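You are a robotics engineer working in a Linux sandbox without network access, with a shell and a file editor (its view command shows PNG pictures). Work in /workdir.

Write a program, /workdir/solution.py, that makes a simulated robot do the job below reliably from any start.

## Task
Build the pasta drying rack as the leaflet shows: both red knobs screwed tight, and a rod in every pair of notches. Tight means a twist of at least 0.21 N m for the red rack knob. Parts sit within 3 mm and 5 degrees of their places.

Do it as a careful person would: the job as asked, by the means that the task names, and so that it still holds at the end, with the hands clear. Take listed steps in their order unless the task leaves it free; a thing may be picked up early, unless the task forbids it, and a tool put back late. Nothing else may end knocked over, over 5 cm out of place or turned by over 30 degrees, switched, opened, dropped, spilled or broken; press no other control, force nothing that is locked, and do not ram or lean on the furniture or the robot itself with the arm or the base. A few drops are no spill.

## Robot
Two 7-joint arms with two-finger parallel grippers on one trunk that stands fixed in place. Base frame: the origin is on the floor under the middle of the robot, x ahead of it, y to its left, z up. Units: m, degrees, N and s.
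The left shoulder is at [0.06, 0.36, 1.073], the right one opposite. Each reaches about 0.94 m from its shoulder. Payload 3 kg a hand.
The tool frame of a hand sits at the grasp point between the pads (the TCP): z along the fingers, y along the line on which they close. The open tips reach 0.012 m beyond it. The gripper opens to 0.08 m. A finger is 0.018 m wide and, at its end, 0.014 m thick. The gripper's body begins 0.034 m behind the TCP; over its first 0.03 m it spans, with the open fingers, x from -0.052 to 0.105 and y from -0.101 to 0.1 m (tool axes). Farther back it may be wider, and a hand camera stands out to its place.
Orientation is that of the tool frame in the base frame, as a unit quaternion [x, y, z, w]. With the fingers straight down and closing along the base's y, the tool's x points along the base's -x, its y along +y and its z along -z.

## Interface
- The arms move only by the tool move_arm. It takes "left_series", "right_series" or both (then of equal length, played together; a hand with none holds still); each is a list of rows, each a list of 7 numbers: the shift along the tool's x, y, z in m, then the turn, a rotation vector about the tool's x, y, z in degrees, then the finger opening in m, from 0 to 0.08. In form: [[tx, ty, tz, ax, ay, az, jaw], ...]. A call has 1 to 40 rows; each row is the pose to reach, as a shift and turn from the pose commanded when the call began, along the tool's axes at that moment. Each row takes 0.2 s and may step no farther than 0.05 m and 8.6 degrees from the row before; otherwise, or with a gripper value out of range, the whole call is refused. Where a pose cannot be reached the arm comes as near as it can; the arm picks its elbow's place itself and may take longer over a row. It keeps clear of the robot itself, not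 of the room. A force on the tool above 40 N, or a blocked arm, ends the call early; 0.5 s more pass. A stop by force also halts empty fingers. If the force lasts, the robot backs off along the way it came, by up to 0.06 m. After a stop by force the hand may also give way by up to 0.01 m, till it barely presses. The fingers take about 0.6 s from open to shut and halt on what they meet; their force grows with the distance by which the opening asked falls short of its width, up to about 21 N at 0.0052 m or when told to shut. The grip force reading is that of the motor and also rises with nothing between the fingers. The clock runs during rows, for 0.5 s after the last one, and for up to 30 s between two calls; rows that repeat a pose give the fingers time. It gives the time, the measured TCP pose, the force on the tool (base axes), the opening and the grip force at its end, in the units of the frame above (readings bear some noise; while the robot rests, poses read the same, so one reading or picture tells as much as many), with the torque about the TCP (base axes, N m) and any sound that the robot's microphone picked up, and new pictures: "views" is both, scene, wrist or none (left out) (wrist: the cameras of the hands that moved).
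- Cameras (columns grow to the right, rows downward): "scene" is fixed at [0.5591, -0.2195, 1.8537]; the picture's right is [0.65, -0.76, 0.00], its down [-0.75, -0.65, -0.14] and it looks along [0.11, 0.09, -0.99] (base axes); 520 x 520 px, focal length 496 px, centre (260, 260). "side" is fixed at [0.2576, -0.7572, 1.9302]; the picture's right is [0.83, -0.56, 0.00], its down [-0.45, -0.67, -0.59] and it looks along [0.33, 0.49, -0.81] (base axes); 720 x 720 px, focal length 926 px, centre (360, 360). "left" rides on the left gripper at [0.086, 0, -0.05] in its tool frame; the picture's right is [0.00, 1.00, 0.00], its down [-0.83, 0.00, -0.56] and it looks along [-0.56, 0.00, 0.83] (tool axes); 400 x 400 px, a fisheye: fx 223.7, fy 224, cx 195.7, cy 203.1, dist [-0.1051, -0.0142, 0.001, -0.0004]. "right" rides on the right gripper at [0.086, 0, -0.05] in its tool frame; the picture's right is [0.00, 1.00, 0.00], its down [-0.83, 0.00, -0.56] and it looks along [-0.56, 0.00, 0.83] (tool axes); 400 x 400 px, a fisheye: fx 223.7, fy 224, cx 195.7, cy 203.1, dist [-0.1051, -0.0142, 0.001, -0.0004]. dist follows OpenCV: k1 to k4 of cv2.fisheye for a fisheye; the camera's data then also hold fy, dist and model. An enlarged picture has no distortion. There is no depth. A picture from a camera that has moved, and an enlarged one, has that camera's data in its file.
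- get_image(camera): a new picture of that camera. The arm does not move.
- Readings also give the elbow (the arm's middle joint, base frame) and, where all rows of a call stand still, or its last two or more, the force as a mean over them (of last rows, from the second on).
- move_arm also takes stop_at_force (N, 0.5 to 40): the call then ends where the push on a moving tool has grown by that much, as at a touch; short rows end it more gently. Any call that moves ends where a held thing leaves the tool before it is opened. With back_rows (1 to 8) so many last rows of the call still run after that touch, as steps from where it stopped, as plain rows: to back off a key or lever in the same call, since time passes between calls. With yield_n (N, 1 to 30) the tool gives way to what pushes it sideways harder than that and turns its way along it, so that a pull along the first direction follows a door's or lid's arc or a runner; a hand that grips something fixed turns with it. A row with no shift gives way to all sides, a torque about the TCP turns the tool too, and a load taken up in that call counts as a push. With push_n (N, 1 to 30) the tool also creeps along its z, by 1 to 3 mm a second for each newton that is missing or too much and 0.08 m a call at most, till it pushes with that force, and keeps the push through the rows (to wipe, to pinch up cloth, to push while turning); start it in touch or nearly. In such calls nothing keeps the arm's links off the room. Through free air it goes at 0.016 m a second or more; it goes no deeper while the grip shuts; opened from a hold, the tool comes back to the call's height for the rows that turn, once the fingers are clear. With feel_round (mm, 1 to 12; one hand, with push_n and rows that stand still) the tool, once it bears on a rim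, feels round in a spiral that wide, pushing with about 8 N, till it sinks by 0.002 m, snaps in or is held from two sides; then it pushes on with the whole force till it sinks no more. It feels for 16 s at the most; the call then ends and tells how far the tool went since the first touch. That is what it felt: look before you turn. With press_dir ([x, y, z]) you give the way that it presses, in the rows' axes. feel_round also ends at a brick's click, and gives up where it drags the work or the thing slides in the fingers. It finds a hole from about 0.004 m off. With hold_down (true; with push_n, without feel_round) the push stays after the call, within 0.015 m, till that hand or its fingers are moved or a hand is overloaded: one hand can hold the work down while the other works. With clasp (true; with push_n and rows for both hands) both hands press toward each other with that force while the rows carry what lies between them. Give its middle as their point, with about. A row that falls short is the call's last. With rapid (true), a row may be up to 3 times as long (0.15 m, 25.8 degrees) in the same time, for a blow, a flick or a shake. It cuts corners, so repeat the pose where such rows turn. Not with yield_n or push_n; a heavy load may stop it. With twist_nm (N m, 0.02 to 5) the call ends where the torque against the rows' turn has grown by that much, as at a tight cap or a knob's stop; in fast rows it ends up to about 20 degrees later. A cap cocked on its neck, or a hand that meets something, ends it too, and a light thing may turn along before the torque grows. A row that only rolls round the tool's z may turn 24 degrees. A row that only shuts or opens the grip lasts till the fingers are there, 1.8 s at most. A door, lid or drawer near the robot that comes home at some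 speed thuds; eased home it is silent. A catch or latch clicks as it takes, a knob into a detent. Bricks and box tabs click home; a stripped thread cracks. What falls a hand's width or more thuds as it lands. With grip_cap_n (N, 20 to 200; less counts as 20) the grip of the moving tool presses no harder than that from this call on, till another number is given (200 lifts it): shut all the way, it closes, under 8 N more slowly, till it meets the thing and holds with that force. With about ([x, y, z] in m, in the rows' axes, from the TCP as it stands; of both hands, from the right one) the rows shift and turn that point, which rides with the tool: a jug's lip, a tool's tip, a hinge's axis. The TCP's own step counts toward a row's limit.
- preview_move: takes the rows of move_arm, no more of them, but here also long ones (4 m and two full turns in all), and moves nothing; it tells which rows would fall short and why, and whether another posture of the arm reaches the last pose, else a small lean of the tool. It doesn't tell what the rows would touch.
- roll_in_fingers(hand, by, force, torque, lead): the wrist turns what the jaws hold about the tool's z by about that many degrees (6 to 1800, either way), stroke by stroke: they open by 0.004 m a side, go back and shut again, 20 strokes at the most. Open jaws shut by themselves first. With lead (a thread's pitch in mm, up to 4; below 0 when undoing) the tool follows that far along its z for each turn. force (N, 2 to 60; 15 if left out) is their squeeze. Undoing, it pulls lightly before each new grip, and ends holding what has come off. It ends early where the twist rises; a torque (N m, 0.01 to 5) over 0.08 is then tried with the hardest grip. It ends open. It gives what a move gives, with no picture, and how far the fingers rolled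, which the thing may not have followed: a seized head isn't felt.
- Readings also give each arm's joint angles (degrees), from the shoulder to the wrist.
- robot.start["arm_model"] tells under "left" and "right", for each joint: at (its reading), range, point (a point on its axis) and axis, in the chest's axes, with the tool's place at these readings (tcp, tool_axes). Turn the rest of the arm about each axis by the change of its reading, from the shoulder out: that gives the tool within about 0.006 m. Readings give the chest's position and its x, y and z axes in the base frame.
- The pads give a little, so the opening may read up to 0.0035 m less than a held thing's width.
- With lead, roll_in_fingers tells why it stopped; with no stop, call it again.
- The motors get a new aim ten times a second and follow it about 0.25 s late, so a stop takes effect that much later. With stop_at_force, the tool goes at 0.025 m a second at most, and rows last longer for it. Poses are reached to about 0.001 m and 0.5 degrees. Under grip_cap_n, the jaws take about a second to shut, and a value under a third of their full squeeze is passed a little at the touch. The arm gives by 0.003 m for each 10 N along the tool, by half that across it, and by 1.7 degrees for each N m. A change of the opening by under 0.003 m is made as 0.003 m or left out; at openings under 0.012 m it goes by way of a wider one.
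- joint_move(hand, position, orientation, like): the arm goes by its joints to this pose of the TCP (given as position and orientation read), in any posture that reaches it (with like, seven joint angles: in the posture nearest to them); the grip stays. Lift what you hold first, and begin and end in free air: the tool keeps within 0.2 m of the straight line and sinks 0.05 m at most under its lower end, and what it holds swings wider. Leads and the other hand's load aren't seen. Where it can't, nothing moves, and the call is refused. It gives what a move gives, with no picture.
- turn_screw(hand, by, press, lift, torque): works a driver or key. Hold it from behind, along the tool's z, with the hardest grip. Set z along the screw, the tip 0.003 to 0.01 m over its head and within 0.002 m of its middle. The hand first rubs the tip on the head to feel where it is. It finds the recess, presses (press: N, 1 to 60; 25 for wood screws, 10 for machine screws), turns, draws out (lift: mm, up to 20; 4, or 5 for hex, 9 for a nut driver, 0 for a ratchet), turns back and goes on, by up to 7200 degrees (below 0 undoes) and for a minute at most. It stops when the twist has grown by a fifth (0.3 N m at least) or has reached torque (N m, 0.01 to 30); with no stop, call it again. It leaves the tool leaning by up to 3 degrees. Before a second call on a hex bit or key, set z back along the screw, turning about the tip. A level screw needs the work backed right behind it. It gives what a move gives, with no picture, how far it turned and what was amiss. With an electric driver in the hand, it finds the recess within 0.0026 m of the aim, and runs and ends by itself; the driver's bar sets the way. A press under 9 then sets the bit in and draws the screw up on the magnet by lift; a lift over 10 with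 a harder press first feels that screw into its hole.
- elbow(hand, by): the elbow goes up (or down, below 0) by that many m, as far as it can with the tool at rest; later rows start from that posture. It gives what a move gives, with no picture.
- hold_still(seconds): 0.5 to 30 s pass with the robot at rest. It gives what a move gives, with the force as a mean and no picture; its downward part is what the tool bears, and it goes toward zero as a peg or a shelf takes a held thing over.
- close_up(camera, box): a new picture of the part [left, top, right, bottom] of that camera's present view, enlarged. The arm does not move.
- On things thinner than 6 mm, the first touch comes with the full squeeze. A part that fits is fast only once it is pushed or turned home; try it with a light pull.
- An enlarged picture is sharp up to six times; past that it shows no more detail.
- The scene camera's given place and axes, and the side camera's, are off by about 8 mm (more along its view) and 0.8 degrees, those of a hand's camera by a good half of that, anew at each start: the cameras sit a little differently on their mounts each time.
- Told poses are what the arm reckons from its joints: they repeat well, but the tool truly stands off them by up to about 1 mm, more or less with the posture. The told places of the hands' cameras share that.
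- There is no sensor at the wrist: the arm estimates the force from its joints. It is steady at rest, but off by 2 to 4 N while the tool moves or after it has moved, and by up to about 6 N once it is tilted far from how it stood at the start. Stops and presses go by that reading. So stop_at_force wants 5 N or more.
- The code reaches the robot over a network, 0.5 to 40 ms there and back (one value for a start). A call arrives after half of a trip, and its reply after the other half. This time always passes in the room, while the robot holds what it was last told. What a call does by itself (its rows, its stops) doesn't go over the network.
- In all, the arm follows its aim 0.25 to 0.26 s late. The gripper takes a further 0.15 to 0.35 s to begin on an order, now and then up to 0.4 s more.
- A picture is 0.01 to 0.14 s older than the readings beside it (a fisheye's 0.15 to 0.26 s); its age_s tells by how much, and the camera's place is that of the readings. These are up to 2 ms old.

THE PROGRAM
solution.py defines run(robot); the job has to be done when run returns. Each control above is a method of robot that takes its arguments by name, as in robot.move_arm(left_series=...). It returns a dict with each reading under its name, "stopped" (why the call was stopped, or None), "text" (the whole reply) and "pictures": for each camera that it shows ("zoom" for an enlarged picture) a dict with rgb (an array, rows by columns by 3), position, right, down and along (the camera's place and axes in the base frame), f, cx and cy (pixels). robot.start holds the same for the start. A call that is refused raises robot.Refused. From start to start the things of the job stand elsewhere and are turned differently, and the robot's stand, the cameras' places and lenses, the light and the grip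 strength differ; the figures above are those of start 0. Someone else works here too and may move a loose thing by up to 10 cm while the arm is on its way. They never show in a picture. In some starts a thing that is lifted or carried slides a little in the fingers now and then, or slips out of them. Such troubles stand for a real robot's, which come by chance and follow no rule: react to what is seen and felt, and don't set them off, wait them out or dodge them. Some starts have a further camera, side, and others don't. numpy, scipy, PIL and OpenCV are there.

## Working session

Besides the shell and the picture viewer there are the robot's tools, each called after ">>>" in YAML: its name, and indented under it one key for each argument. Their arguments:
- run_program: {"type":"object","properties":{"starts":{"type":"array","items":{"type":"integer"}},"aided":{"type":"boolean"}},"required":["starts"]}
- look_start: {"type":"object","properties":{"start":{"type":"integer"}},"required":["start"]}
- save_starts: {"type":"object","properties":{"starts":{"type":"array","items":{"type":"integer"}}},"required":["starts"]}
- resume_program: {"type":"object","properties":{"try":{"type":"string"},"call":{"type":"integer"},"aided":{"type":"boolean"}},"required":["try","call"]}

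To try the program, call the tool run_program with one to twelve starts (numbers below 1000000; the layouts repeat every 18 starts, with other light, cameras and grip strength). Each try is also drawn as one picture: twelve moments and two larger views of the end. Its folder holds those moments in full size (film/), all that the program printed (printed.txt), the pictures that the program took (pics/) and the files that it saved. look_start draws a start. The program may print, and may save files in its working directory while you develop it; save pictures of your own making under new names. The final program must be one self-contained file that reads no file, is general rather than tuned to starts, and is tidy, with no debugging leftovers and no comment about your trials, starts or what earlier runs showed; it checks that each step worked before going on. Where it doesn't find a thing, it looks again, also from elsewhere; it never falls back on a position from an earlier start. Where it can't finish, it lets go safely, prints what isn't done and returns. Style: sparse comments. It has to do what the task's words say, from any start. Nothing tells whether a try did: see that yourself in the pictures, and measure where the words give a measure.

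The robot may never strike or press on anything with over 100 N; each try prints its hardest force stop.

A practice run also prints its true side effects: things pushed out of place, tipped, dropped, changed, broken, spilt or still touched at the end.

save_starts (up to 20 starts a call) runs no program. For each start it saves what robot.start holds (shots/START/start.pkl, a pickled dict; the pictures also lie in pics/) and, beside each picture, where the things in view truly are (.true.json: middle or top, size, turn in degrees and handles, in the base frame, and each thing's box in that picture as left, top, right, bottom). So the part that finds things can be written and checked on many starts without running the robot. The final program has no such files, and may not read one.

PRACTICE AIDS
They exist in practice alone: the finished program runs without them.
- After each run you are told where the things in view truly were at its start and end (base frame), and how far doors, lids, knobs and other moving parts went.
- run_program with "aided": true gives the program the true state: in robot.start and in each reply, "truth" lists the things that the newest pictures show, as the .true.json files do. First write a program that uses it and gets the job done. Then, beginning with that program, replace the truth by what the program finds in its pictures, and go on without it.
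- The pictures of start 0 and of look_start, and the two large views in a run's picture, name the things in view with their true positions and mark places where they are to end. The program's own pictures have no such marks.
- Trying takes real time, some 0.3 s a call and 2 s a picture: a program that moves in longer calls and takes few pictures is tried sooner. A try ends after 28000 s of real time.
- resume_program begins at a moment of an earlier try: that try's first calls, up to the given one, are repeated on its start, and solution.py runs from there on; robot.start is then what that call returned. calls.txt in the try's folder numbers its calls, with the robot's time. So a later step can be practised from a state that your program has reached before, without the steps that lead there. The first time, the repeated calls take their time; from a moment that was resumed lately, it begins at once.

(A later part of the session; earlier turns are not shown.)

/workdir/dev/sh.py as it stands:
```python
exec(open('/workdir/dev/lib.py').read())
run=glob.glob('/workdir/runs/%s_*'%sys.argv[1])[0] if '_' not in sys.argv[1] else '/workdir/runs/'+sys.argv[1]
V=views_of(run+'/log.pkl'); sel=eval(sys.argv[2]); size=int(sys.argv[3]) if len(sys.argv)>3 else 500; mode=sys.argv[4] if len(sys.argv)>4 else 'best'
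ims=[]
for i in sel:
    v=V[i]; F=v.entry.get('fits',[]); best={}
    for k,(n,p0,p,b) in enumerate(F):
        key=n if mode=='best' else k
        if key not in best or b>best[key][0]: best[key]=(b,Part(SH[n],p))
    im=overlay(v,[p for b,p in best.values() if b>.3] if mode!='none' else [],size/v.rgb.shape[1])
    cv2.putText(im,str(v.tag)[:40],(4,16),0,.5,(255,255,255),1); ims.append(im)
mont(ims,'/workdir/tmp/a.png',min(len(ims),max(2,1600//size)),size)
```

```bash
cd /workdir; sed -n '/^114 /,/THING/p' runs/036_start5/log.txt | grep "FIT rod" | cut -c1-170; grep -n "FIT rail \[20\]\|FIT knob \[23\]" runs/036_start5/log.txt | cut -c1-190 | sort -k6,6r | head -24; python dev/sh.py 036_start5 "[20,23,24]" 500 best
```

```text
   FIT rod board [29, 30, 31] find_slab 0.76 mid [ 0.7714 -0.2934  0.7426] yaw13.9 tilt0.0 moved [-0.7 -0.4  0.3  0.   0.  -0.1] 
   FIT rod board [29, 30, 31] find_slab 0.77 mid [ 0.7714 -0.2934  0.7425] yaw13.9 tilt0.0 moved [ 1.4 -1.4  0.3  0.  -0.   1.4] 
   FIT rod board [29, 30, 31] find_slab 0.42 mid [0.7674 0.3645 0.7422] yaw80.7 tilt0.0 moved [-2.6  0.5 -0.  -0.  -0.   0.7] 
   FIT rod board [29, 30, 31] find_slab 0.43 mid [0.6769 0.0662 0.7421] yaw81.5 tilt0.0 moved [-3.1  2.2 -0.1 -0.   0.   1.5] 
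   FIT rod [29, 30, 31] find 0.78 mid [ 0.7882 -0.2905  0.7539] yaw103.8 tilt90.1 moved [-1.   1.1 -2.2 -0.1 -0.  -0.1] err [ 0.2  0.5 -6.1] true yaw -166.0 tilt 90
   FIT rod [29, 30, 31] find 0.83 mid [ 0.7283 -0.3041  0.7559] yaw103.7 tilt90.8 moved [-1.  -0.2 -1.5 -0.4 -0.1 -0.2] err [-0.7  0.9 -4.1] true yaw -166.0 tilt 90
   FIT rod [29, 30, 31] find 0.80 mid [ 0.758  -0.2971  0.7546] yaw103.8 tilt90.6 moved [-1.1  0.2 -2.3 -0.6 -0.1 -0.1] err [-1.   0.9 -5.4] true yaw -166.0 tilt 90
   FIT rod [29, 30, 31] find 0.75 mid [ 0.8464 -0.2761  0.7545] yaw104.0 tilt89.5 moved [-0.1 -0.3 -2.2  0.2  0.   0. ] err [ 1.4  0.9 -5.5] true yaw 14.0 tilt 90
   FIT rod [29, 30, 31] find 0.76 mid [ 0.8173 -0.2827  0.7555] yaw103.8 tilt90.0 moved [-0.6 -0.5 -1.4  0.   0.  -0.2] err [ 0.3  1.3 -4.5] true yaw -166.0 tilt 90
   FIT rod [29, 30, 31] find 0.76 mid [ 0.6701 -0.3183  0.7585] yaw103.7 tilt90.3 moved [-1.4  0.6 -1.1 -0.2 -0.1 -0.1] err [-0.9  0.7 -1.5] true yaw -166.0 tilt 90
   FIT rod [29, 30, 31] find 0.73 mid [ 0.6985 -0.3119  0.7584] yaw103.7 tilt89.8 moved [-1.2  0.8 -0.8  0.   0.  -0. ] err [-0.5  0.1 -1.6] true yaw 14.0 tilt 90
   FIT rod [29, 30, 31] find 0.71 mid [ 0.8765 -0.2681  0.756 ] yaw103.5 tilt90.4 moved [ 2.9  1.1 -2.1 -0.5 -0.1 -0.6] err [ 1.5  0.9 -4. ] true yaw -166.0 tilt 90
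   FIT rod [29, 30, 31] find 0.76 mid [ 0.7876 -0.2903  0.7579] yaw103.8 tilt89.9 moved [ 1.6  1.7 -2.6  0.1  0.  -1.2] err [-0.4  0.7 -2.1] true yaw -166.0 tilt 90
   FIT rod [29, 30, 31] find 0.73 mid [ 0.8167 -0.283   0.7585] yaw103.8 tilt89.9 moved [ 0.7  3.  -2.   0.1  0.  -1.2] err [-0.3  1.  -1.5] true yaw -166.0 tilt 90
   FIT rod [29, 30, 31] find 0.76 mid [ 0.7579 -0.2972  0.7579] yaw103.7 tilt90.0 moved [-0.1  4.8 -2.6  0.   0.  -1.3] err [-1.1  0.8 -2.1] true yaw -166.0 tilt 90
   FIT rod [29, 30, 31] find 0.70 mid [ 0.8456 -0.276   0.7571] yaw103.7 tilt90.1 moved [ 1.6  2.  -3.4 -0.1 -0.  -1.3] err [ 0.6  1.  -2.9] true yaw 14.0 tilt 90
   FIT rod [29, 30, 31] find 0.65 mid [ 0.8754 -0.2674  0.7586] yaw103.6 tilt90.2 moved [ 1.4  0.6 -1.9 -0.2 -0.1 -1.4] err [ 0.4  1.6 -1.4] true yaw -166.0 tilt 90
   FIT rod [29, 30, 31] find 0.73 mid [ 0.5612 -0.5005  0.7492] yaw90.0 tilt89.9 moved [-4.8 -0.5  1.5  0.1 -0.  -0. ] err [-109.8 -181.5  -10.8] true yaw -166.0 tilt 90
240:   FIT knob [23] examine 0.94 mid [0.6274 0.7434 0.754 ] yaw-5.6 tilt90.3 moved [ 1.  -1.2 -0.7 -0.1 -0.3 14.3] err [-1.6 -0.6  1. ] true yaw -136.0 tilt 90
241:   FIT knob [23] examine 0.94 mid [0.6274 0.7434 0.754 ] yaw-1.6 tilt90.2 moved [  1.   -1.2  -0.7   0.   -0.3 -15.3] err [-1.6 -0.6  1. ] true yaw -136.0 tilt 90
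207:   FIT rail [20] examine 0.83 mid [0.7199 0.5805 0.7544] yaw150.1 tilt90.8 moved [ 0.4 -0.6  1.4 -0.8 -0.3 -0.3] err [-1.1 -0.5  1.4] true yaw -121.0 tilt 90
204:   FIT rail [20] examine 0.80 mid [0.7199 0.5806 0.7543] yaw150.1 tilt91.0 moved [ 0.4 -0.7  0.4 -1.5 -0.4 -0.3] err [-1.1 -0.4  1.3] true yaw -121.0 tilt 90
206:   FIT rail [20] examine 0.56 mid [0.7195 0.5804 0.7536] yaw150.1 tilt90.5 moved [ 0.7 -0.3  0.6  0.5  0.1 -0.3] err [-1.5 -0.6  0.6] true yaw -121.0 tilt 90
208:   FIT rail [20] examine 0.52 mid [0.7198 0.5839 0.749 ] yaw150.2 tilt178.2 moved [ 2.1 -3.6 -0.2  1.8 -0.1 -0.1] err [-1.2  2.9 -4. ] true yaw -121.0 tilt 90
233:   FIT knob [23] examine 0.51 mid [0.6247 0.7464 0.755 ] yaw16.6 tilt110.1 moved [ 0.5 -1.3 -0.2 -1.8 -1.5 -3.7] err [-4.3  2.4  2. ] true yaw -136.0 tilt 90
234:   FIT knob [23] examine 0.51 mid [0.6281 0.7437 0.7514] yaw0.3 tilt1.7 moved [ 1.7 -1.   0.2 -1.2 -1.3  0.2] err [-0.9 -0.3 -1.6] true yaw -136.0 tilt 90
235:   FIT knob [23] examine 0.51 mid [0.6286 0.7419 0.7517] yaw-1.2 tilt175.6 moved [ 2.1 -2.7  0.5 -1.6  4.1 -1.1] err [-0.4 -2.1 -1.3] true yaw -136.0 tilt 90
246:   FIT knob [23] examine 0.49 mid [0.6264 0.7448 0.7546] yaw-83.8 tilt89.6 moved [-0.1  0.1 -0.1 -0.5 -0.1 -6.2] err [-2.6  0.8  1.6] true yaw -136.0 tilt 90
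239:   FIT knob [23] examine 0.48 mid [0.625  0.7461 0.7544] yaw-66.0 tilt91.2 moved [-1.5  1.5 -0.3 -1.1 -0.3 13.3] err [-4.   2.1  1.4] true yaw -136.0 tilt 90
237:   FIT knob [23] examine 0.47 mid [0.626  0.7438 0.7547] yaw64.7 tilt89.4 moved [-0.5 -0.9 -0.   0.5 -0.3 20. ] err [-3.  -0.2  1.7] true yaw -136.0 tilt 90
242:   FIT knob [23] examine 0.47 mid [0.6255 0.745  0.7545] yaw-25.3 tilt90.9 moved [ -1.    0.3  -0.2  -0.3  -0.9 -13.2] err [-3.5  1.   1.5] true yaw -136.0 tilt 90
238:   FIT knob [23] examine 0.46 mid [0.6258 0.7454 0.7546] yaw65.9 tilt88.0 moved [-0.6  0.7 -0.1  1.8 -0.8  1.8] err [-3.2  1.4  1.6] true yaw -136.0 tilt 90
243:   FIT knob [23] examine 0.45 mid [0.6267 0.7467 0.7544] yaw-21.8 tilt90.1 moved [ 0.3  2.1 -0.3 -0.  -0.1  2.2] err [-2.3  2.7  1.4] true yaw -136.0 tilt 90
247:   FIT knob [23] examine 0.44 mid [0.6262 0.7438 0.7548] yaw147.3 tilt91.0 moved [-0.2 -0.9  0.1  0.5  0.9 -2.8] err [-2.8 -0.2  1.8] true yaw -136.0 tilt 90
245:   FIT knob [23] examine 0.42 mid [0.626  0.7451 0.7549] yaw106.4 tilt92.2 moved [-0.5  0.5  0.2  2.2  0.4 11.3] err [-3.   1.1  1.9] true yaw -136.0 tilt 90
244:   FIT knob [23] examine 0.41 mid [0.6269 0.7452 0.7547] yaw83.7 tilt90.9 moved [ 0.4  0.6 -0.   0.9 -0.2  8.2] err [-2.1  1.2  1.7] true yaw -136.0 tilt 90
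236:   FIT knob [23] examine 0.40 mid [0.6252 0.745  0.7546] yaw156.8 tilt91.3 moved [ -1.3   0.3  -0.1   0.4   1.3 -11.1] err [-3.8  1.   1.6] true yaw -136.0 tilt 90
205:   FIT rail [20] examine 0.37 mid [0.722  0.5831 0.7516] yaw150.2 tilt0.6 moved [-0.1 -3.9  2.4  0.   0.6 -0.1] err [ 1.   2.1 -1.4] true yaw -121.0 tilt 90
```

View /workdir/tmp/a.png

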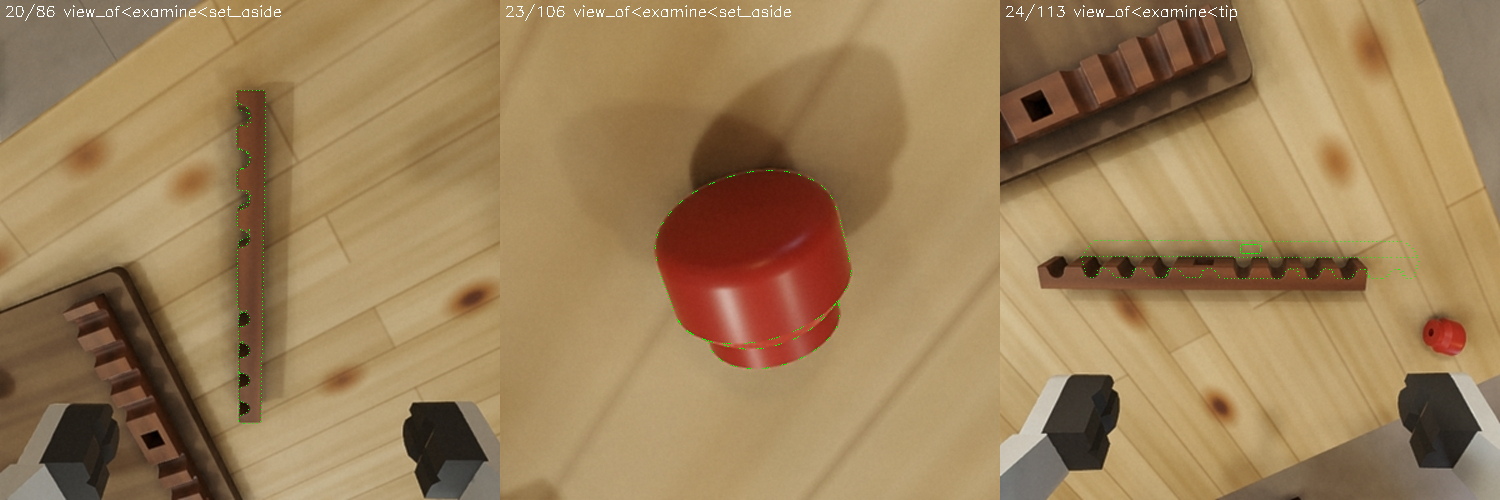

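```bash
cd /workdir; wc -l src/*; cat src/a_geo.py src/b_see.py
```

```text
  295 src/a_geo.py
  172 src/b_see.py
  180 src/c_find.py
  198 src/d_arm.py
  337 src/e_plan.py
  245 src/f_look.py
  473 src/g_job.py
 1900 total
"""Builds the pasta drying rack: base, two uprights, two rails, two knobs, eight rods.

Poses are 4x4 matrices in the base frame; lengths are in metres, angles in degrees.
"""
import itertools

import cv2
import numpy as np
from scipy.optimize import least_squares
from scipy.spatial import ConvexHull
from scipy.spatial.transform import Rotation

RANDOM = np.random.default_rng(1)
UP = np.array([0.0, 0.0, 1.0])


class Setback(Exception):
    """A step did not work out; it may be tried again."""


# ---------------------------------------------------------------- geometry

def shift(x=0.0, y=0.0, z=0.0):
    pose = np.eye(4)
    pose[:3, 3] = x, y, z
    return pose


def turn(x=0.0, y=0.0, z=0.0):
    pose = np.eye(4)
    pose[:3, :3] = Rotation.from_rotvec([x, y, z], degrees=True).as_matrix()
    return pose


def twist(six):
    return shift(*six[:3]) @ turn(*six[3:])


def untwist(pose):
    return np.r_[pose[:3, 3], Rotation.from_matrix(pose[:3, :3]).as_rotvec(degrees=True)]


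def inverse(pose):
    return np.linalg.inv(pose)


def apply(pose, points):
    return np.asarray(points) @ pose[:3, :3].T + pose[:3, 3]


def unit(vectors):
    return vectors / (np.linalg.norm(vectors, axis=-1, keepdims=True) + 1e-12)


def heading(vector):
    return np.degrees(np.arctan2(vector[1], vector[0]))


def angle_between(one, other):
    return np.degrees(np.arccos(np.clip(unit(one) @ unit(other), -1, 1)))


def wrap(angle, period=360):
    return (angle + period / 2) % period - period / 2


def flat(x, y, z, yaw=0.0):
    return shift(x, y, z) @ turn(z=yaw)


def apart(one, other):
    return np.linalg.norm(one[:3, 3] - other[:3, 3])


def block(low, high, radius=0.0):
    """Corner points of a box whose edges are rounded by radius."""
    low, high = np.array(low) + radius, np.array(high) - radius
    corners = np.array(list(itertools.product(*zip(low, high))))
    if not radius:
        return corners
    ways = unit(np.array([w for w in itertools.product((0, 1, 2), repeat=3) if max(w) == 2], float))
    outward = np.sign(corners - (low + high) / 2)
    return (corners[:, None] + radius * outward[:, None] * ways).reshape(-1, 3)


def ring(radius, z, count=24):
    angles = np.linspace(0, 2 * np.pi, count, endpoint=False)
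    return np.c_[radius * np.cos(angles), radius * np.sin(angles), np.full(count, z)]


def lathe(*profile):
    return np.vstack([ring(radius, z) for radius, z in profile])


def rectangle(x0, x1, y0, y1, z):
    return np.array([[x0, y0, z], [x1, y0, z], [x1, y1, z], [x0, y1, z]])


def strokes(points, closed=True):
    points = np.asarray(points, float)
    pairs = np.stack([points, np.roll(points, -1, axis=0)], axis=1)
    return pairs if closed else pairs[:-1]


def skin(low, high, gap):
    """Points that cover the surface of a box."""
    low, high = np.minimum(low, high), np.maximum(low, high)
    axes = [np.linspace(a, b, int(np.ceil((b - a) / gap)) + 1) for a, b in zip(low, high)]
    grid = np.stack(np.meshgrid(*axes), axis=-1).reshape(-1, 3)
    return grid[(np.isclose(grid, low) | np.isclose(grid, high)).any(axis=1)]


class Solid:
    """A convex piece, given by points on its surface."""

    def __init__(self, points):
        self.points = np.asarray(points, float)
        self.planes = np.unique(ConvexHull(self.points).equations.round(6), axis=0)
        self.low, self.high = self.points.min(axis=0), self.points.max(axis=0)

    def hides(self, eye, points):
        normals, offsets = self.planes[:, :3], self.planes[:, 3] + 0.00015
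        start, rate = normals @ eye + offsets, (points - eye) @ normals.T
        rate[np.abs(rate) < 1e-12] = 1e-12
        cut = -start / rate
        return np.where(rate < 0, cut, 0).max(axis=1) < np.where(rate > 0, cut, 1).min(axis=1).clip(max=1)

    def outline(self, eye):
        rays = unit(self.points - eye)
        along = unit(rays.min(axis=0) + rays.max(axis=0))
        plane = (rays / (rays @ along).clip(0.02)[:, None]) @ np.linalg.svd(along[None])[2][1:].T
        return strokes(self.points[cv2.convexHull(np.float32(plane * 1e3), returnPoints=False)[:, 0]])


class Shape:
    """Rounded pieces show their outlines; sharp pieces show lines, and marks are their clearest lines."""

    def __init__(self, name, colour, rounded=(), sharp=(), lines=(), marks=(), turned=False):
        self.name, self.colour, self.turned = name, colour, turned
        self.rounded = [Solid(points) for points in rounded]
        self.solids = self.rounded + [Solid(points) for points in sharp]
        self.lines = np.vstack([np.zeros((0, 2, 3)), *lines])
        self.marks = np.vstack([np.zeros((0, 2, 3)), *marks])
        self.low = np.min([s.low for s in self.solids], axis=0)
        self.high = np.max([s.high for s in self.solids], axis=0)
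        self.middle, self.radius = (self.low + self.high) / 2, np.linalg.norm(self.high - self.low) / 2
        self.corners = block(self.low, self.high)
        self.points = np.vstack([s.points for s in self.solids])
        self.boxes = np.array([(s.low, s.high) for s in self.solids])
        self.cover = np.vstack([skin(s.low, s.high, 0.012) for s in self.solids])

    def hides(self, eye, points):
        rays, middle = unit(points - eye), self.middle - eye
        near = np.linalg.norm(np.cross(rays, middle), axis=1) < self.radius
        if near.any():
            near[near] = np.any([s.hides(eye, points[near]) for s in self.solids], axis=0)
        return near

    def distance(self, columns):
        if self.turned:
            columns = np.array([np.hypot(columns[0], columns[1]), 0 * columns[1], columns[2]])
        out = np.maximum(self.boxes[:, 0, :, None] - columns, columns - self.boxes[:, 1, :, None])
        return (np.sqrt((np.maximum(out, 0) ** 2).sum(axis=1)) + np.minimum(out.max(axis=1), 0)).min(axis=0)

    def edges(self, eye, gap):
        """Points on the edges, gap radians apart as seen from eye; their directions; which are marks."""
        pairs = np.vstack([self.marks, self.lines] + [s.outline(eye) for s in self.rounded])
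        is_mark = np.arange(len(pairs)) < len(self.marks)
        runs, ranges = pairs[:, 1] - pairs[:, 0], np.linalg.norm(pairs - eye, axis=2)
        spans = np.linalg.norm(np.diff(unit(pairs - eye), axis=1)[:, 0], axis=1) * np.where(is_mark, 2.5, 1)
        ends = np.cumsum(spans)
        steps = np.arange(gap / 2, ends[-1], gap)
        index = np.searchsorted(ends, steps)
        share = 1 - (ends[index] - steps) / spans[index]
        share = share * ranges[index, 0] / (share * ranges[index, 0] + (1 - share) * ranges[index, 1])
        end = (0.001 / np.linalg.norm(runs[index], axis=1)).clip(max=0.3)
        points = pairs[index, 0] + (end + (1 - 2 * end) * share)[:, None] * runs[index]
        return points, unit(runs[index]), is_mark[index]


# ---------------------------------------------------------------- the parts

HOLE_X = 0.09
FOOT_Z, RAIL_SEAT_Z, TENON_Z, KNOB_SEAT_Z, STUD_Z = -0.019, 0.15, 0.1665, 0.168, 0.18
RAIL_Z, ROD_Z = 0.018, 0.0145
NOTCH_X = sorted(side * (0.03 + 0.026 * i) for side in (-1, 1) for i in range(4))
BOARD_HOLES, BOARD_PEGS = [(0.015, -0.06), (0.085, -0.06)], [(-0.05, -0.06), (-0.105, -0.06)]


def slab(name, colour, half_x, half_y, thickness, corner, holes=(), pegs=()):
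    """A board with rounded corners; its origin is the middle of its top."""
    arcs = ring(corner, 0, 16)
    rim = np.array([arcs[(4 * k + i) % 16] + (sx * (half_x - corner), sy * (half_y - corner), 0)
                    for k, (sx, sy) in enumerate([(1, 1), (-1, 1), (-1, -1), (1, -1)]) for i in range(5)])
    foot = rim - (0, 0, thickness)
    pegs = [lathe((0.0025, 0), (0.0025, 0.008)) + (x, y, 0) for x, y in pegs]
    return Shape(name, colour, sharp=[np.vstack([rim, foot]), *pegs], lines=[strokes(rim), strokes(foot)], marks=holes)


def make_rail():
    half_x, half_y, floor = 0.1218, 0.0128, 0.0095
    ends = [-half_x] + [x + side * 0.007 for x in NOTCH_X for side in (-1, 1)] + [half_x]
    teeth = list(zip(ends[::2], ends[1::2]))
    curve = [(-0.007, RAIL_Z), (-0.0054, 0.0131), (-0.003, 0.0102), (0, floor)]
    curve += [(-x, z) for x, z in curve[-2::-1]]
    lines = [strokes(rectangle(a, b, -half_y, half_y, RAIL_Z)) for a, b in teeth]
    lines += [strokes([(x + u, y, z) for u, z in curve], False) for x in NOTCH_X for y in (-half_y, half_y)]
    lines += [strokes(rectangle(-half_x, half_x, -half_y, half_y, 0))]
    lines += [[[(x, y, 0), (x, y, RAIL_Z)]] for x in (-half_x, half_x) for y in (-half_y, half_y)]
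    pieces = [block((a, -half_y, 0), (b, half_y, RAIL_Z)) for a, b in teeth]
    pieces += [block((-half_x, -half_y, 0), (half_x, half_y, floor))]
    return Shape("rail", "brown", sharp=pieces, lines=lines,
                 marks=[strokes(rectangle(-0.0075, 0.0075, -0.0075, 0.0075, z)) for z in (0, RAIL_Z)])


BASE = slab("base", "wood", 0.12, 0.07, 0.03, 0.012,
            holes=[strokes(rectangle(x - 0.0076, x + 0.0076, -0.0076, 0.0076, 0)) for x in (-HOLE_X, HOLE_X)])
BOARD = slab("parts board", "dark", 0.135, 0.1, 0.016, 0.01, pegs=BOARD_PEGS)
TRAY = slab("rod board", "stained", 0.125, 0.125, 0.004, 0.003)
RAIL = make_rail()
UPRIGHT = Shape("upright", "shaded wood", rounded=[
    block((-0.0109, -0.0109, 0.001), (0.0109, 0.0109, RAIL_SEAT_Z - 0.001), 0.001),
    block((-0.007, -0.007, FOOT_Z), (0.007, 0.007, 0.004), 0.0007),
    block((-0.0069, -0.0069, RAIL_SEAT_Z - 0.004), (0.0069, 0.0069, TENON_Z), 0.001),
    lathe((0.003, TENON_Z - 0.002), (0.003, STUD_Z - 0.0015), (0.002, STUD_Z - 0.0005))])
KNOB = Shape("knob", "red", turned=True,
             rounded=[lathe((0.011, 0.004), (0.0145, 0.008), (0.0145, 0.018), (0.014, 0.02), (0.0125, 0.0215),
                            (0.0105, 0.022)), lathe((0.011, 0), (0.011, 0.004))],
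             lines=[strokes(ring(0.011, 0)), strokes(ring(0.0145, 0.008))], marks=[strokes(ring(0.0034, 0, 12))])
ROD = Shape("rod", "wood", turned=True, rounded=[lathe((0.005, -0.108), (0.005, 0.108))] + [
    lathe(*[(r, side * z) for r, z in [(0.0062, 0.1055), (0.0075, 0.107), (0.0075, 0.1125), (0.0065, 0.1155),
                                       (0.004, 0.1165)]]) for side in (-1, 1)])
FINGER = Shape("finger", None, sharp=[np.vstack([block((-0.01, 0, -0.008), (0.01, 0.016, 0.013)),
                                                 block((-0.012, 0, -0.04), (0.012, 0.028, -0.02))])])
PALM = Shape("palm", None, sharp=[block((-0.02, -0.1, -0.06), (0.02, 0.1, -0.0335))])


class Part:
    def __init__(self, shape, pose):
        self.shape = shape
        self.put(pose)

    def put(self, pose):
        self.pose, self.middle, self.corners = pose, apply(pose, self.shape.middle), apply(pose, self.shape.corners)
        self.low, self.high = self.corners.min(axis=0), self.corners.max(axis=0)

    @property
    def lowest(self):
        return apply(self.pose, self.shape.points)[:, 2].min()

    @property
    def tilt(self):
        return angle_between(self.pose[:3, 2], UP)

    def hides(self, eye, points):
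        back = inverse(self.pose)
        return self.shape.hides(apply(back, eye), apply(back, points))

    def distance(self, points, within=0.1):
        """Distances of points from the part; beyond within they are only rough."""
        columns = self.pose[:3, :3].T @ points.T - (self.pose[:3, 3] @ self.pose[:3, :3])[:, None]
        distances = np.maximum(self.shape.low[:, None] - columns, columns - self.shape.high[:, None]).max(axis=0)
        near = distances < within
        if near.any():
            distances[near] = self.shape.distance(columns.compress(near, axis=1))
        return distances


def resting(shape, attitude, x, y, floor):
    """The part in this attitude with its middle over (x, y), lying on a floor."""
    middle = apply(attitude, shape.middle)
    return Part(shape, shift(x - middle[0], y - middle[1], floor - Part(shape, attitude).lowest) @ attitude)


def level(part):
    """A frame in the middle of a rail or rod, with x along it and y horizontal."""
    axis = part.pose[:3, 0 if part.shape is RAIL else 2]
    return flat(*part.middle, heading(axis)) @ turn(y=angle_between(axis, UP) - 90)


class Place:
    """Where a part belongs, in the frame of the rack's base."""

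    def __init__(self, shape, offset):
        self.shape, self.offset = shape, offset

    def on(self, base):
        return Part(self.shape, base.pose @ self.offset)


PLACES = [Place(shape, flat(x, 0, z, yaw)) for shape, z, yaw in
          [(UPRIGHT, 0, 0), (RAIL, RAIL_SEAT_Z, 90), (KNOB, KNOB_SEAT_Z, 0)] for x in (-HOLE_X, HOLE_X)]
PLACES += [Place(ROD, shift(0, y, RAIL_SEAT_Z + ROD_Z) @ turn(y=90)) for y in NOTCH_X]


# ---------------------------------------------------------------- measuring in pictures

class View:
    """An enlarged picture from a hand's camera, with the hand's state when it was taken."""

    def __init__(self, picture, tool, mount, screens):
        self.rgb, self.f = picture["rgb"], picture["f"]
        self.centre = np.array([picture["cx"], picture["cy"]]) - 0.5
        self.tool, self.camera, self.screens = tool, tool @ mount, screens
        self.blurred = {}

    @property
    def eye(self):
        return self.camera[:3, 3]

    def project(self, points):
        seen = apply(inverse(self.camera), points)
        return seen[..., :2] / seen[..., 2:].clip(1e-4) * self.f + self.centre

    def shows(self, points, screens=()):
        spots = self.project(points)
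        shown = ((spots > 2) & (spots < np.array(self.rgb.shape[1::-1]) - 3)).all(axis=1)
        for screen in [*self.screens, *screens]:
            if shown.any():
                shown[shown] = ~screen.hides(self.eye, points[shown])
        return shown

    def colours(self, points, blur=0.7):
        """Logarithmic colours at an array of points of shape (rows, columns, 3)."""
        level = max(0, round(np.log2(blur / 0.7) * 2))
        if level not in self.blurred:
            self.blurred[level] = np.log(cv2.GaussianBlur(np.float32(self.rgb), (0, 0), 0.7 * 2 ** (level / 2)) + 12)
        spots = np.float32(self.project(points)).clip(-9, 9999)
        return cv2.remap(self.blurred[level], spots[..., 0], spots[..., 1], cv2.INTER_LINEAR,
                         borderMode=cv2.BORDER_REPLICATE)


class Edges:
    """How strongly the pictures change across a part's edges, up to reach to either side."""

    def __init__(self, part, views, reach, screens):
        self.offsets = np.linspace(-reach, reach, 41)
        found = [self.scan(part, view, number, screens) for number, view in enumerate(views)]
        found = [rows for rows in found if rows]
        if not found:
            raise Setback(f"the {part.shape.name} is not in view")
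        self.points, self.ways, self.across, self.marks, self.pixel, self.view, self.strength = map(
            np.concatenate, zip(*found))

    def scan(self, part, view, number, screens):
        points, ways, marks = part.shape.edges(apply(inverse(part.pose), view.eye), 6 / view.f)
        points, ways = apply(part.pose, points), ways @ part.pose[:3, :3].T
        shown = view.shows(points, [part, *screens])
        if shown.sum() < 4:
            return None
        points, ways, marks = points[shown], ways[shown], marks[shown]
        across = unit(np.cross(ways, points - view.eye))
        along = unit(np.cross(points - view.eye, across))
        pixel = (points - view.eye) @ view.camera[:3, 2] / view.f
        half = np.maximum(pixel, self.offsets[1] - self.offsets[0])[:, None, None]
        line = points[:, None] + self.offsets[:, None] * across[:, None]
        blur = 0.7 * np.median(half[:, 0, 0] / pixel)
        change = sum(side * view.colours(line + half * (side * across + slide * along)[:, None], blur)
                     for side in (-1, 1) for slide in (-1.5, 0, 1.5)) / 3
        return points, ways, across, marks, pixel, np.full(len(points), number), np.linalg.norm(change, axis=2)

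    def slopes(self, frame):
        """How far each point moves across its edge for a small twist in frame."""
        points, across = apply(inverse(frame), self.points), self.across @ frame[:3, :3]
        return np.c_[across, np.radians(np.cross(points, across))]

    def peaks(self):
        """The offset of the likeliest edge at each point, and how clear that edge is (0 to 1)."""
        before, here, after = self.strength[:, :-2], self.strength[:, 1:-1], self.strength[:, 2:]
        nearness = np.exp(-1.5 * (self.offsets[1:-1] / self.offsets[-1]) ** 2)
        worth = np.where((here >= before) & (here > after), here * nearness, 0)
        pick = np.arange(len(worth)), worth.argmax(axis=1)
        bend = (before[pick] - 2 * here[pick] + after[pick]).clip(max=-1e-9)
        between = (0.5 * (before[pick] - after[pick]) / bend).clip(-0.5, 0.5)
        clear = np.where(worth[pick] > 0, here[pick] ** 2 / (here[pick] ** 2 + 0.06 ** 2), 0)
        return self.offsets[1:-1][pick[1]] + between * (self.offsets[1] - self.offsets[0]), clear


def search_step(edges, slopes, spread, moved):
    """The twist that brings most edge points onto strong changes, by repeated random draws."""
    reach, count = edges.offsets[-1], len(edges.offsets)
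    worth = np.float32(edges.strength / (edges.strength + 0.15))
    worth = cv2.GaussianBlur(worth, (5, 1), 0.8) - worth.mean(axis=1, keepdims=True)
    worth[:, [0, -1]] = 0
    rows = np.arange(len(worth))[::max(1, len(worth) // 400)]
    scaled = slopes[rows] * spread
    cover = np.linalg.inv(np.eye(6) + scaled.T @ scaled / len(rows) / (reach / 3.5) ** 2)
    mean = np.zeros(6)
    for draws in (3000, 600, 400, 300):
        tries = np.vstack([mean, mean + RANDOM.standard_normal((draws, 6)) @ np.linalg.cholesky(cover).T])
        index = np.rint((tries @ scaled.T / reach + 1) * (count - 1) / 2).clip(0, count - 1).astype(int)
        score = worth[rows, index].mean(axis=1) - 0.002 * ((tries + moved / spread) ** 2).sum(axis=1)
        best = tries[np.argsort(-score)[:12]]
        mean, cover = best[0], 0.3 * np.cov(best.T) + 0.06 * cover
    return mean * spread


def settle_step(edges, slopes, spread, moved):
    offsets, clear = edges.peaks()
    noise = np.hypot(0.00015, 0.5 * edges.pixel)
    step = np.zeros(6)
    for _ in range(6):
        weights = clear / (1 + ((offsets - slopes @ step) / noise) ** 2) / (3 * noise) ** 2
        step = np.linalg.solve(slopes.T @ (slopes * weights[:, None]) + np.diag(spread ** -2),
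                               slopes.T @ (weights * offsets) - moved / spread ** 2)
    return step


def fit(part, views, spread, frame=None, screens=()):
    """The part as the views show it, and the share of its edges that they bear out.

    spread tells how far it may be off: three shifts and three turns in frame, by default
    the base's axes at the part's middle.
    """
    frame = shift(*part.middle) if frame is None else frame
    spread, moved = np.maximum(spread, [1e-5] * 3 + [1e-3] * 3), np.zeros(6)
    edges = Edges(part, views, 0.001, screens)
    fine = max(0.0007, 2.5 * np.median(edges.pixel))
    reach = 3 * np.percentile(np.linalg.norm(edges.slopes(frame) * spread, axis=1), 85)
    stages = [(search_step, reach / 2.5 ** i) for i in range(5) if reach / 2.5 ** i > fine]
    placed = part
    for step, width in stages + [(settle_step, 1.4 * fine), (settle_step, fine), (settle_step, fine)]:
        edges = Edges(placed, views, width, screens)
        moved = moved + step(edges, edges.slopes(shift(*frame[:3, :3] @ moved[:3]) @ frame), spread, moved)
        placed = Part(part.shape, frame @ twist(moved) @ inverse(frame) @ part.pose)
    return placed, backing(placed, views, screens)


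def backing(part, views, screens=(), marks_only=False):
    edges = Edges(part, views, 0.001, screens)
    edges = Edges(part, views, max(0.001, 3 * np.median(edges.pixel)), screens)
    offsets, clear = edges.peaks()
    hits = clear * (np.abs(offsets) < np.maximum(0.0004, edges.pixel))
    if marks_only:
        hits = hits[edges.marks]
    return hits.mean() if len(hits) else 0.0


def solve_mount(base, views, mount, rise=0.01):
    """The camera's true pose on its hand, from views of the base out of several directions.

    Also gives the base's pose, whose height may be off by rise, and how badly the worst view agrees.
    """
    sights = []
    for view in views:
        seen, _ = fit(base, [view], [0.007, 0.007, 0.003 + rise / 2, 0.4, 0.4, 1.5])
        edges = Edges(seen, [view], 0.0012, ())
        offsets, clear = edges.peaks()
        planes = unit(np.cross(edges.ways, edges.points + offsets[:, None] * edges.across - view.eye))
        keep = clear > 0.5
        sights.append((inverse(view.tool), apply(inverse(seen.pose), edges.points[keep]),
                       planes[keep] @ view.camera[:3, :3]))

    def placed(change):
        return mount @ twist(change[:6] * ([0.004] * 3 + [0.4] * 3)), base.pose @ flat(*change[6:] * (0.01, 0.01, rise, 2))

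    def misses(change):
        camera, pose = placed(change)
        return [(apply(inverse(camera) @ back @ pose, points) * planes).sum(axis=1) for back, points, planes in sights]

    change = np.zeros(10)
    for softness in (0.003, 0.0003):
        change = least_squares(lambda c: np.concatenate([np.arctan(miss / softness) for miss in misses(c)] + [c]),
                               change).x
    worst = max(np.median(np.abs(miss)) if len(miss) else np.inf for miss in misses(change))
    return *placed(change), worst
```

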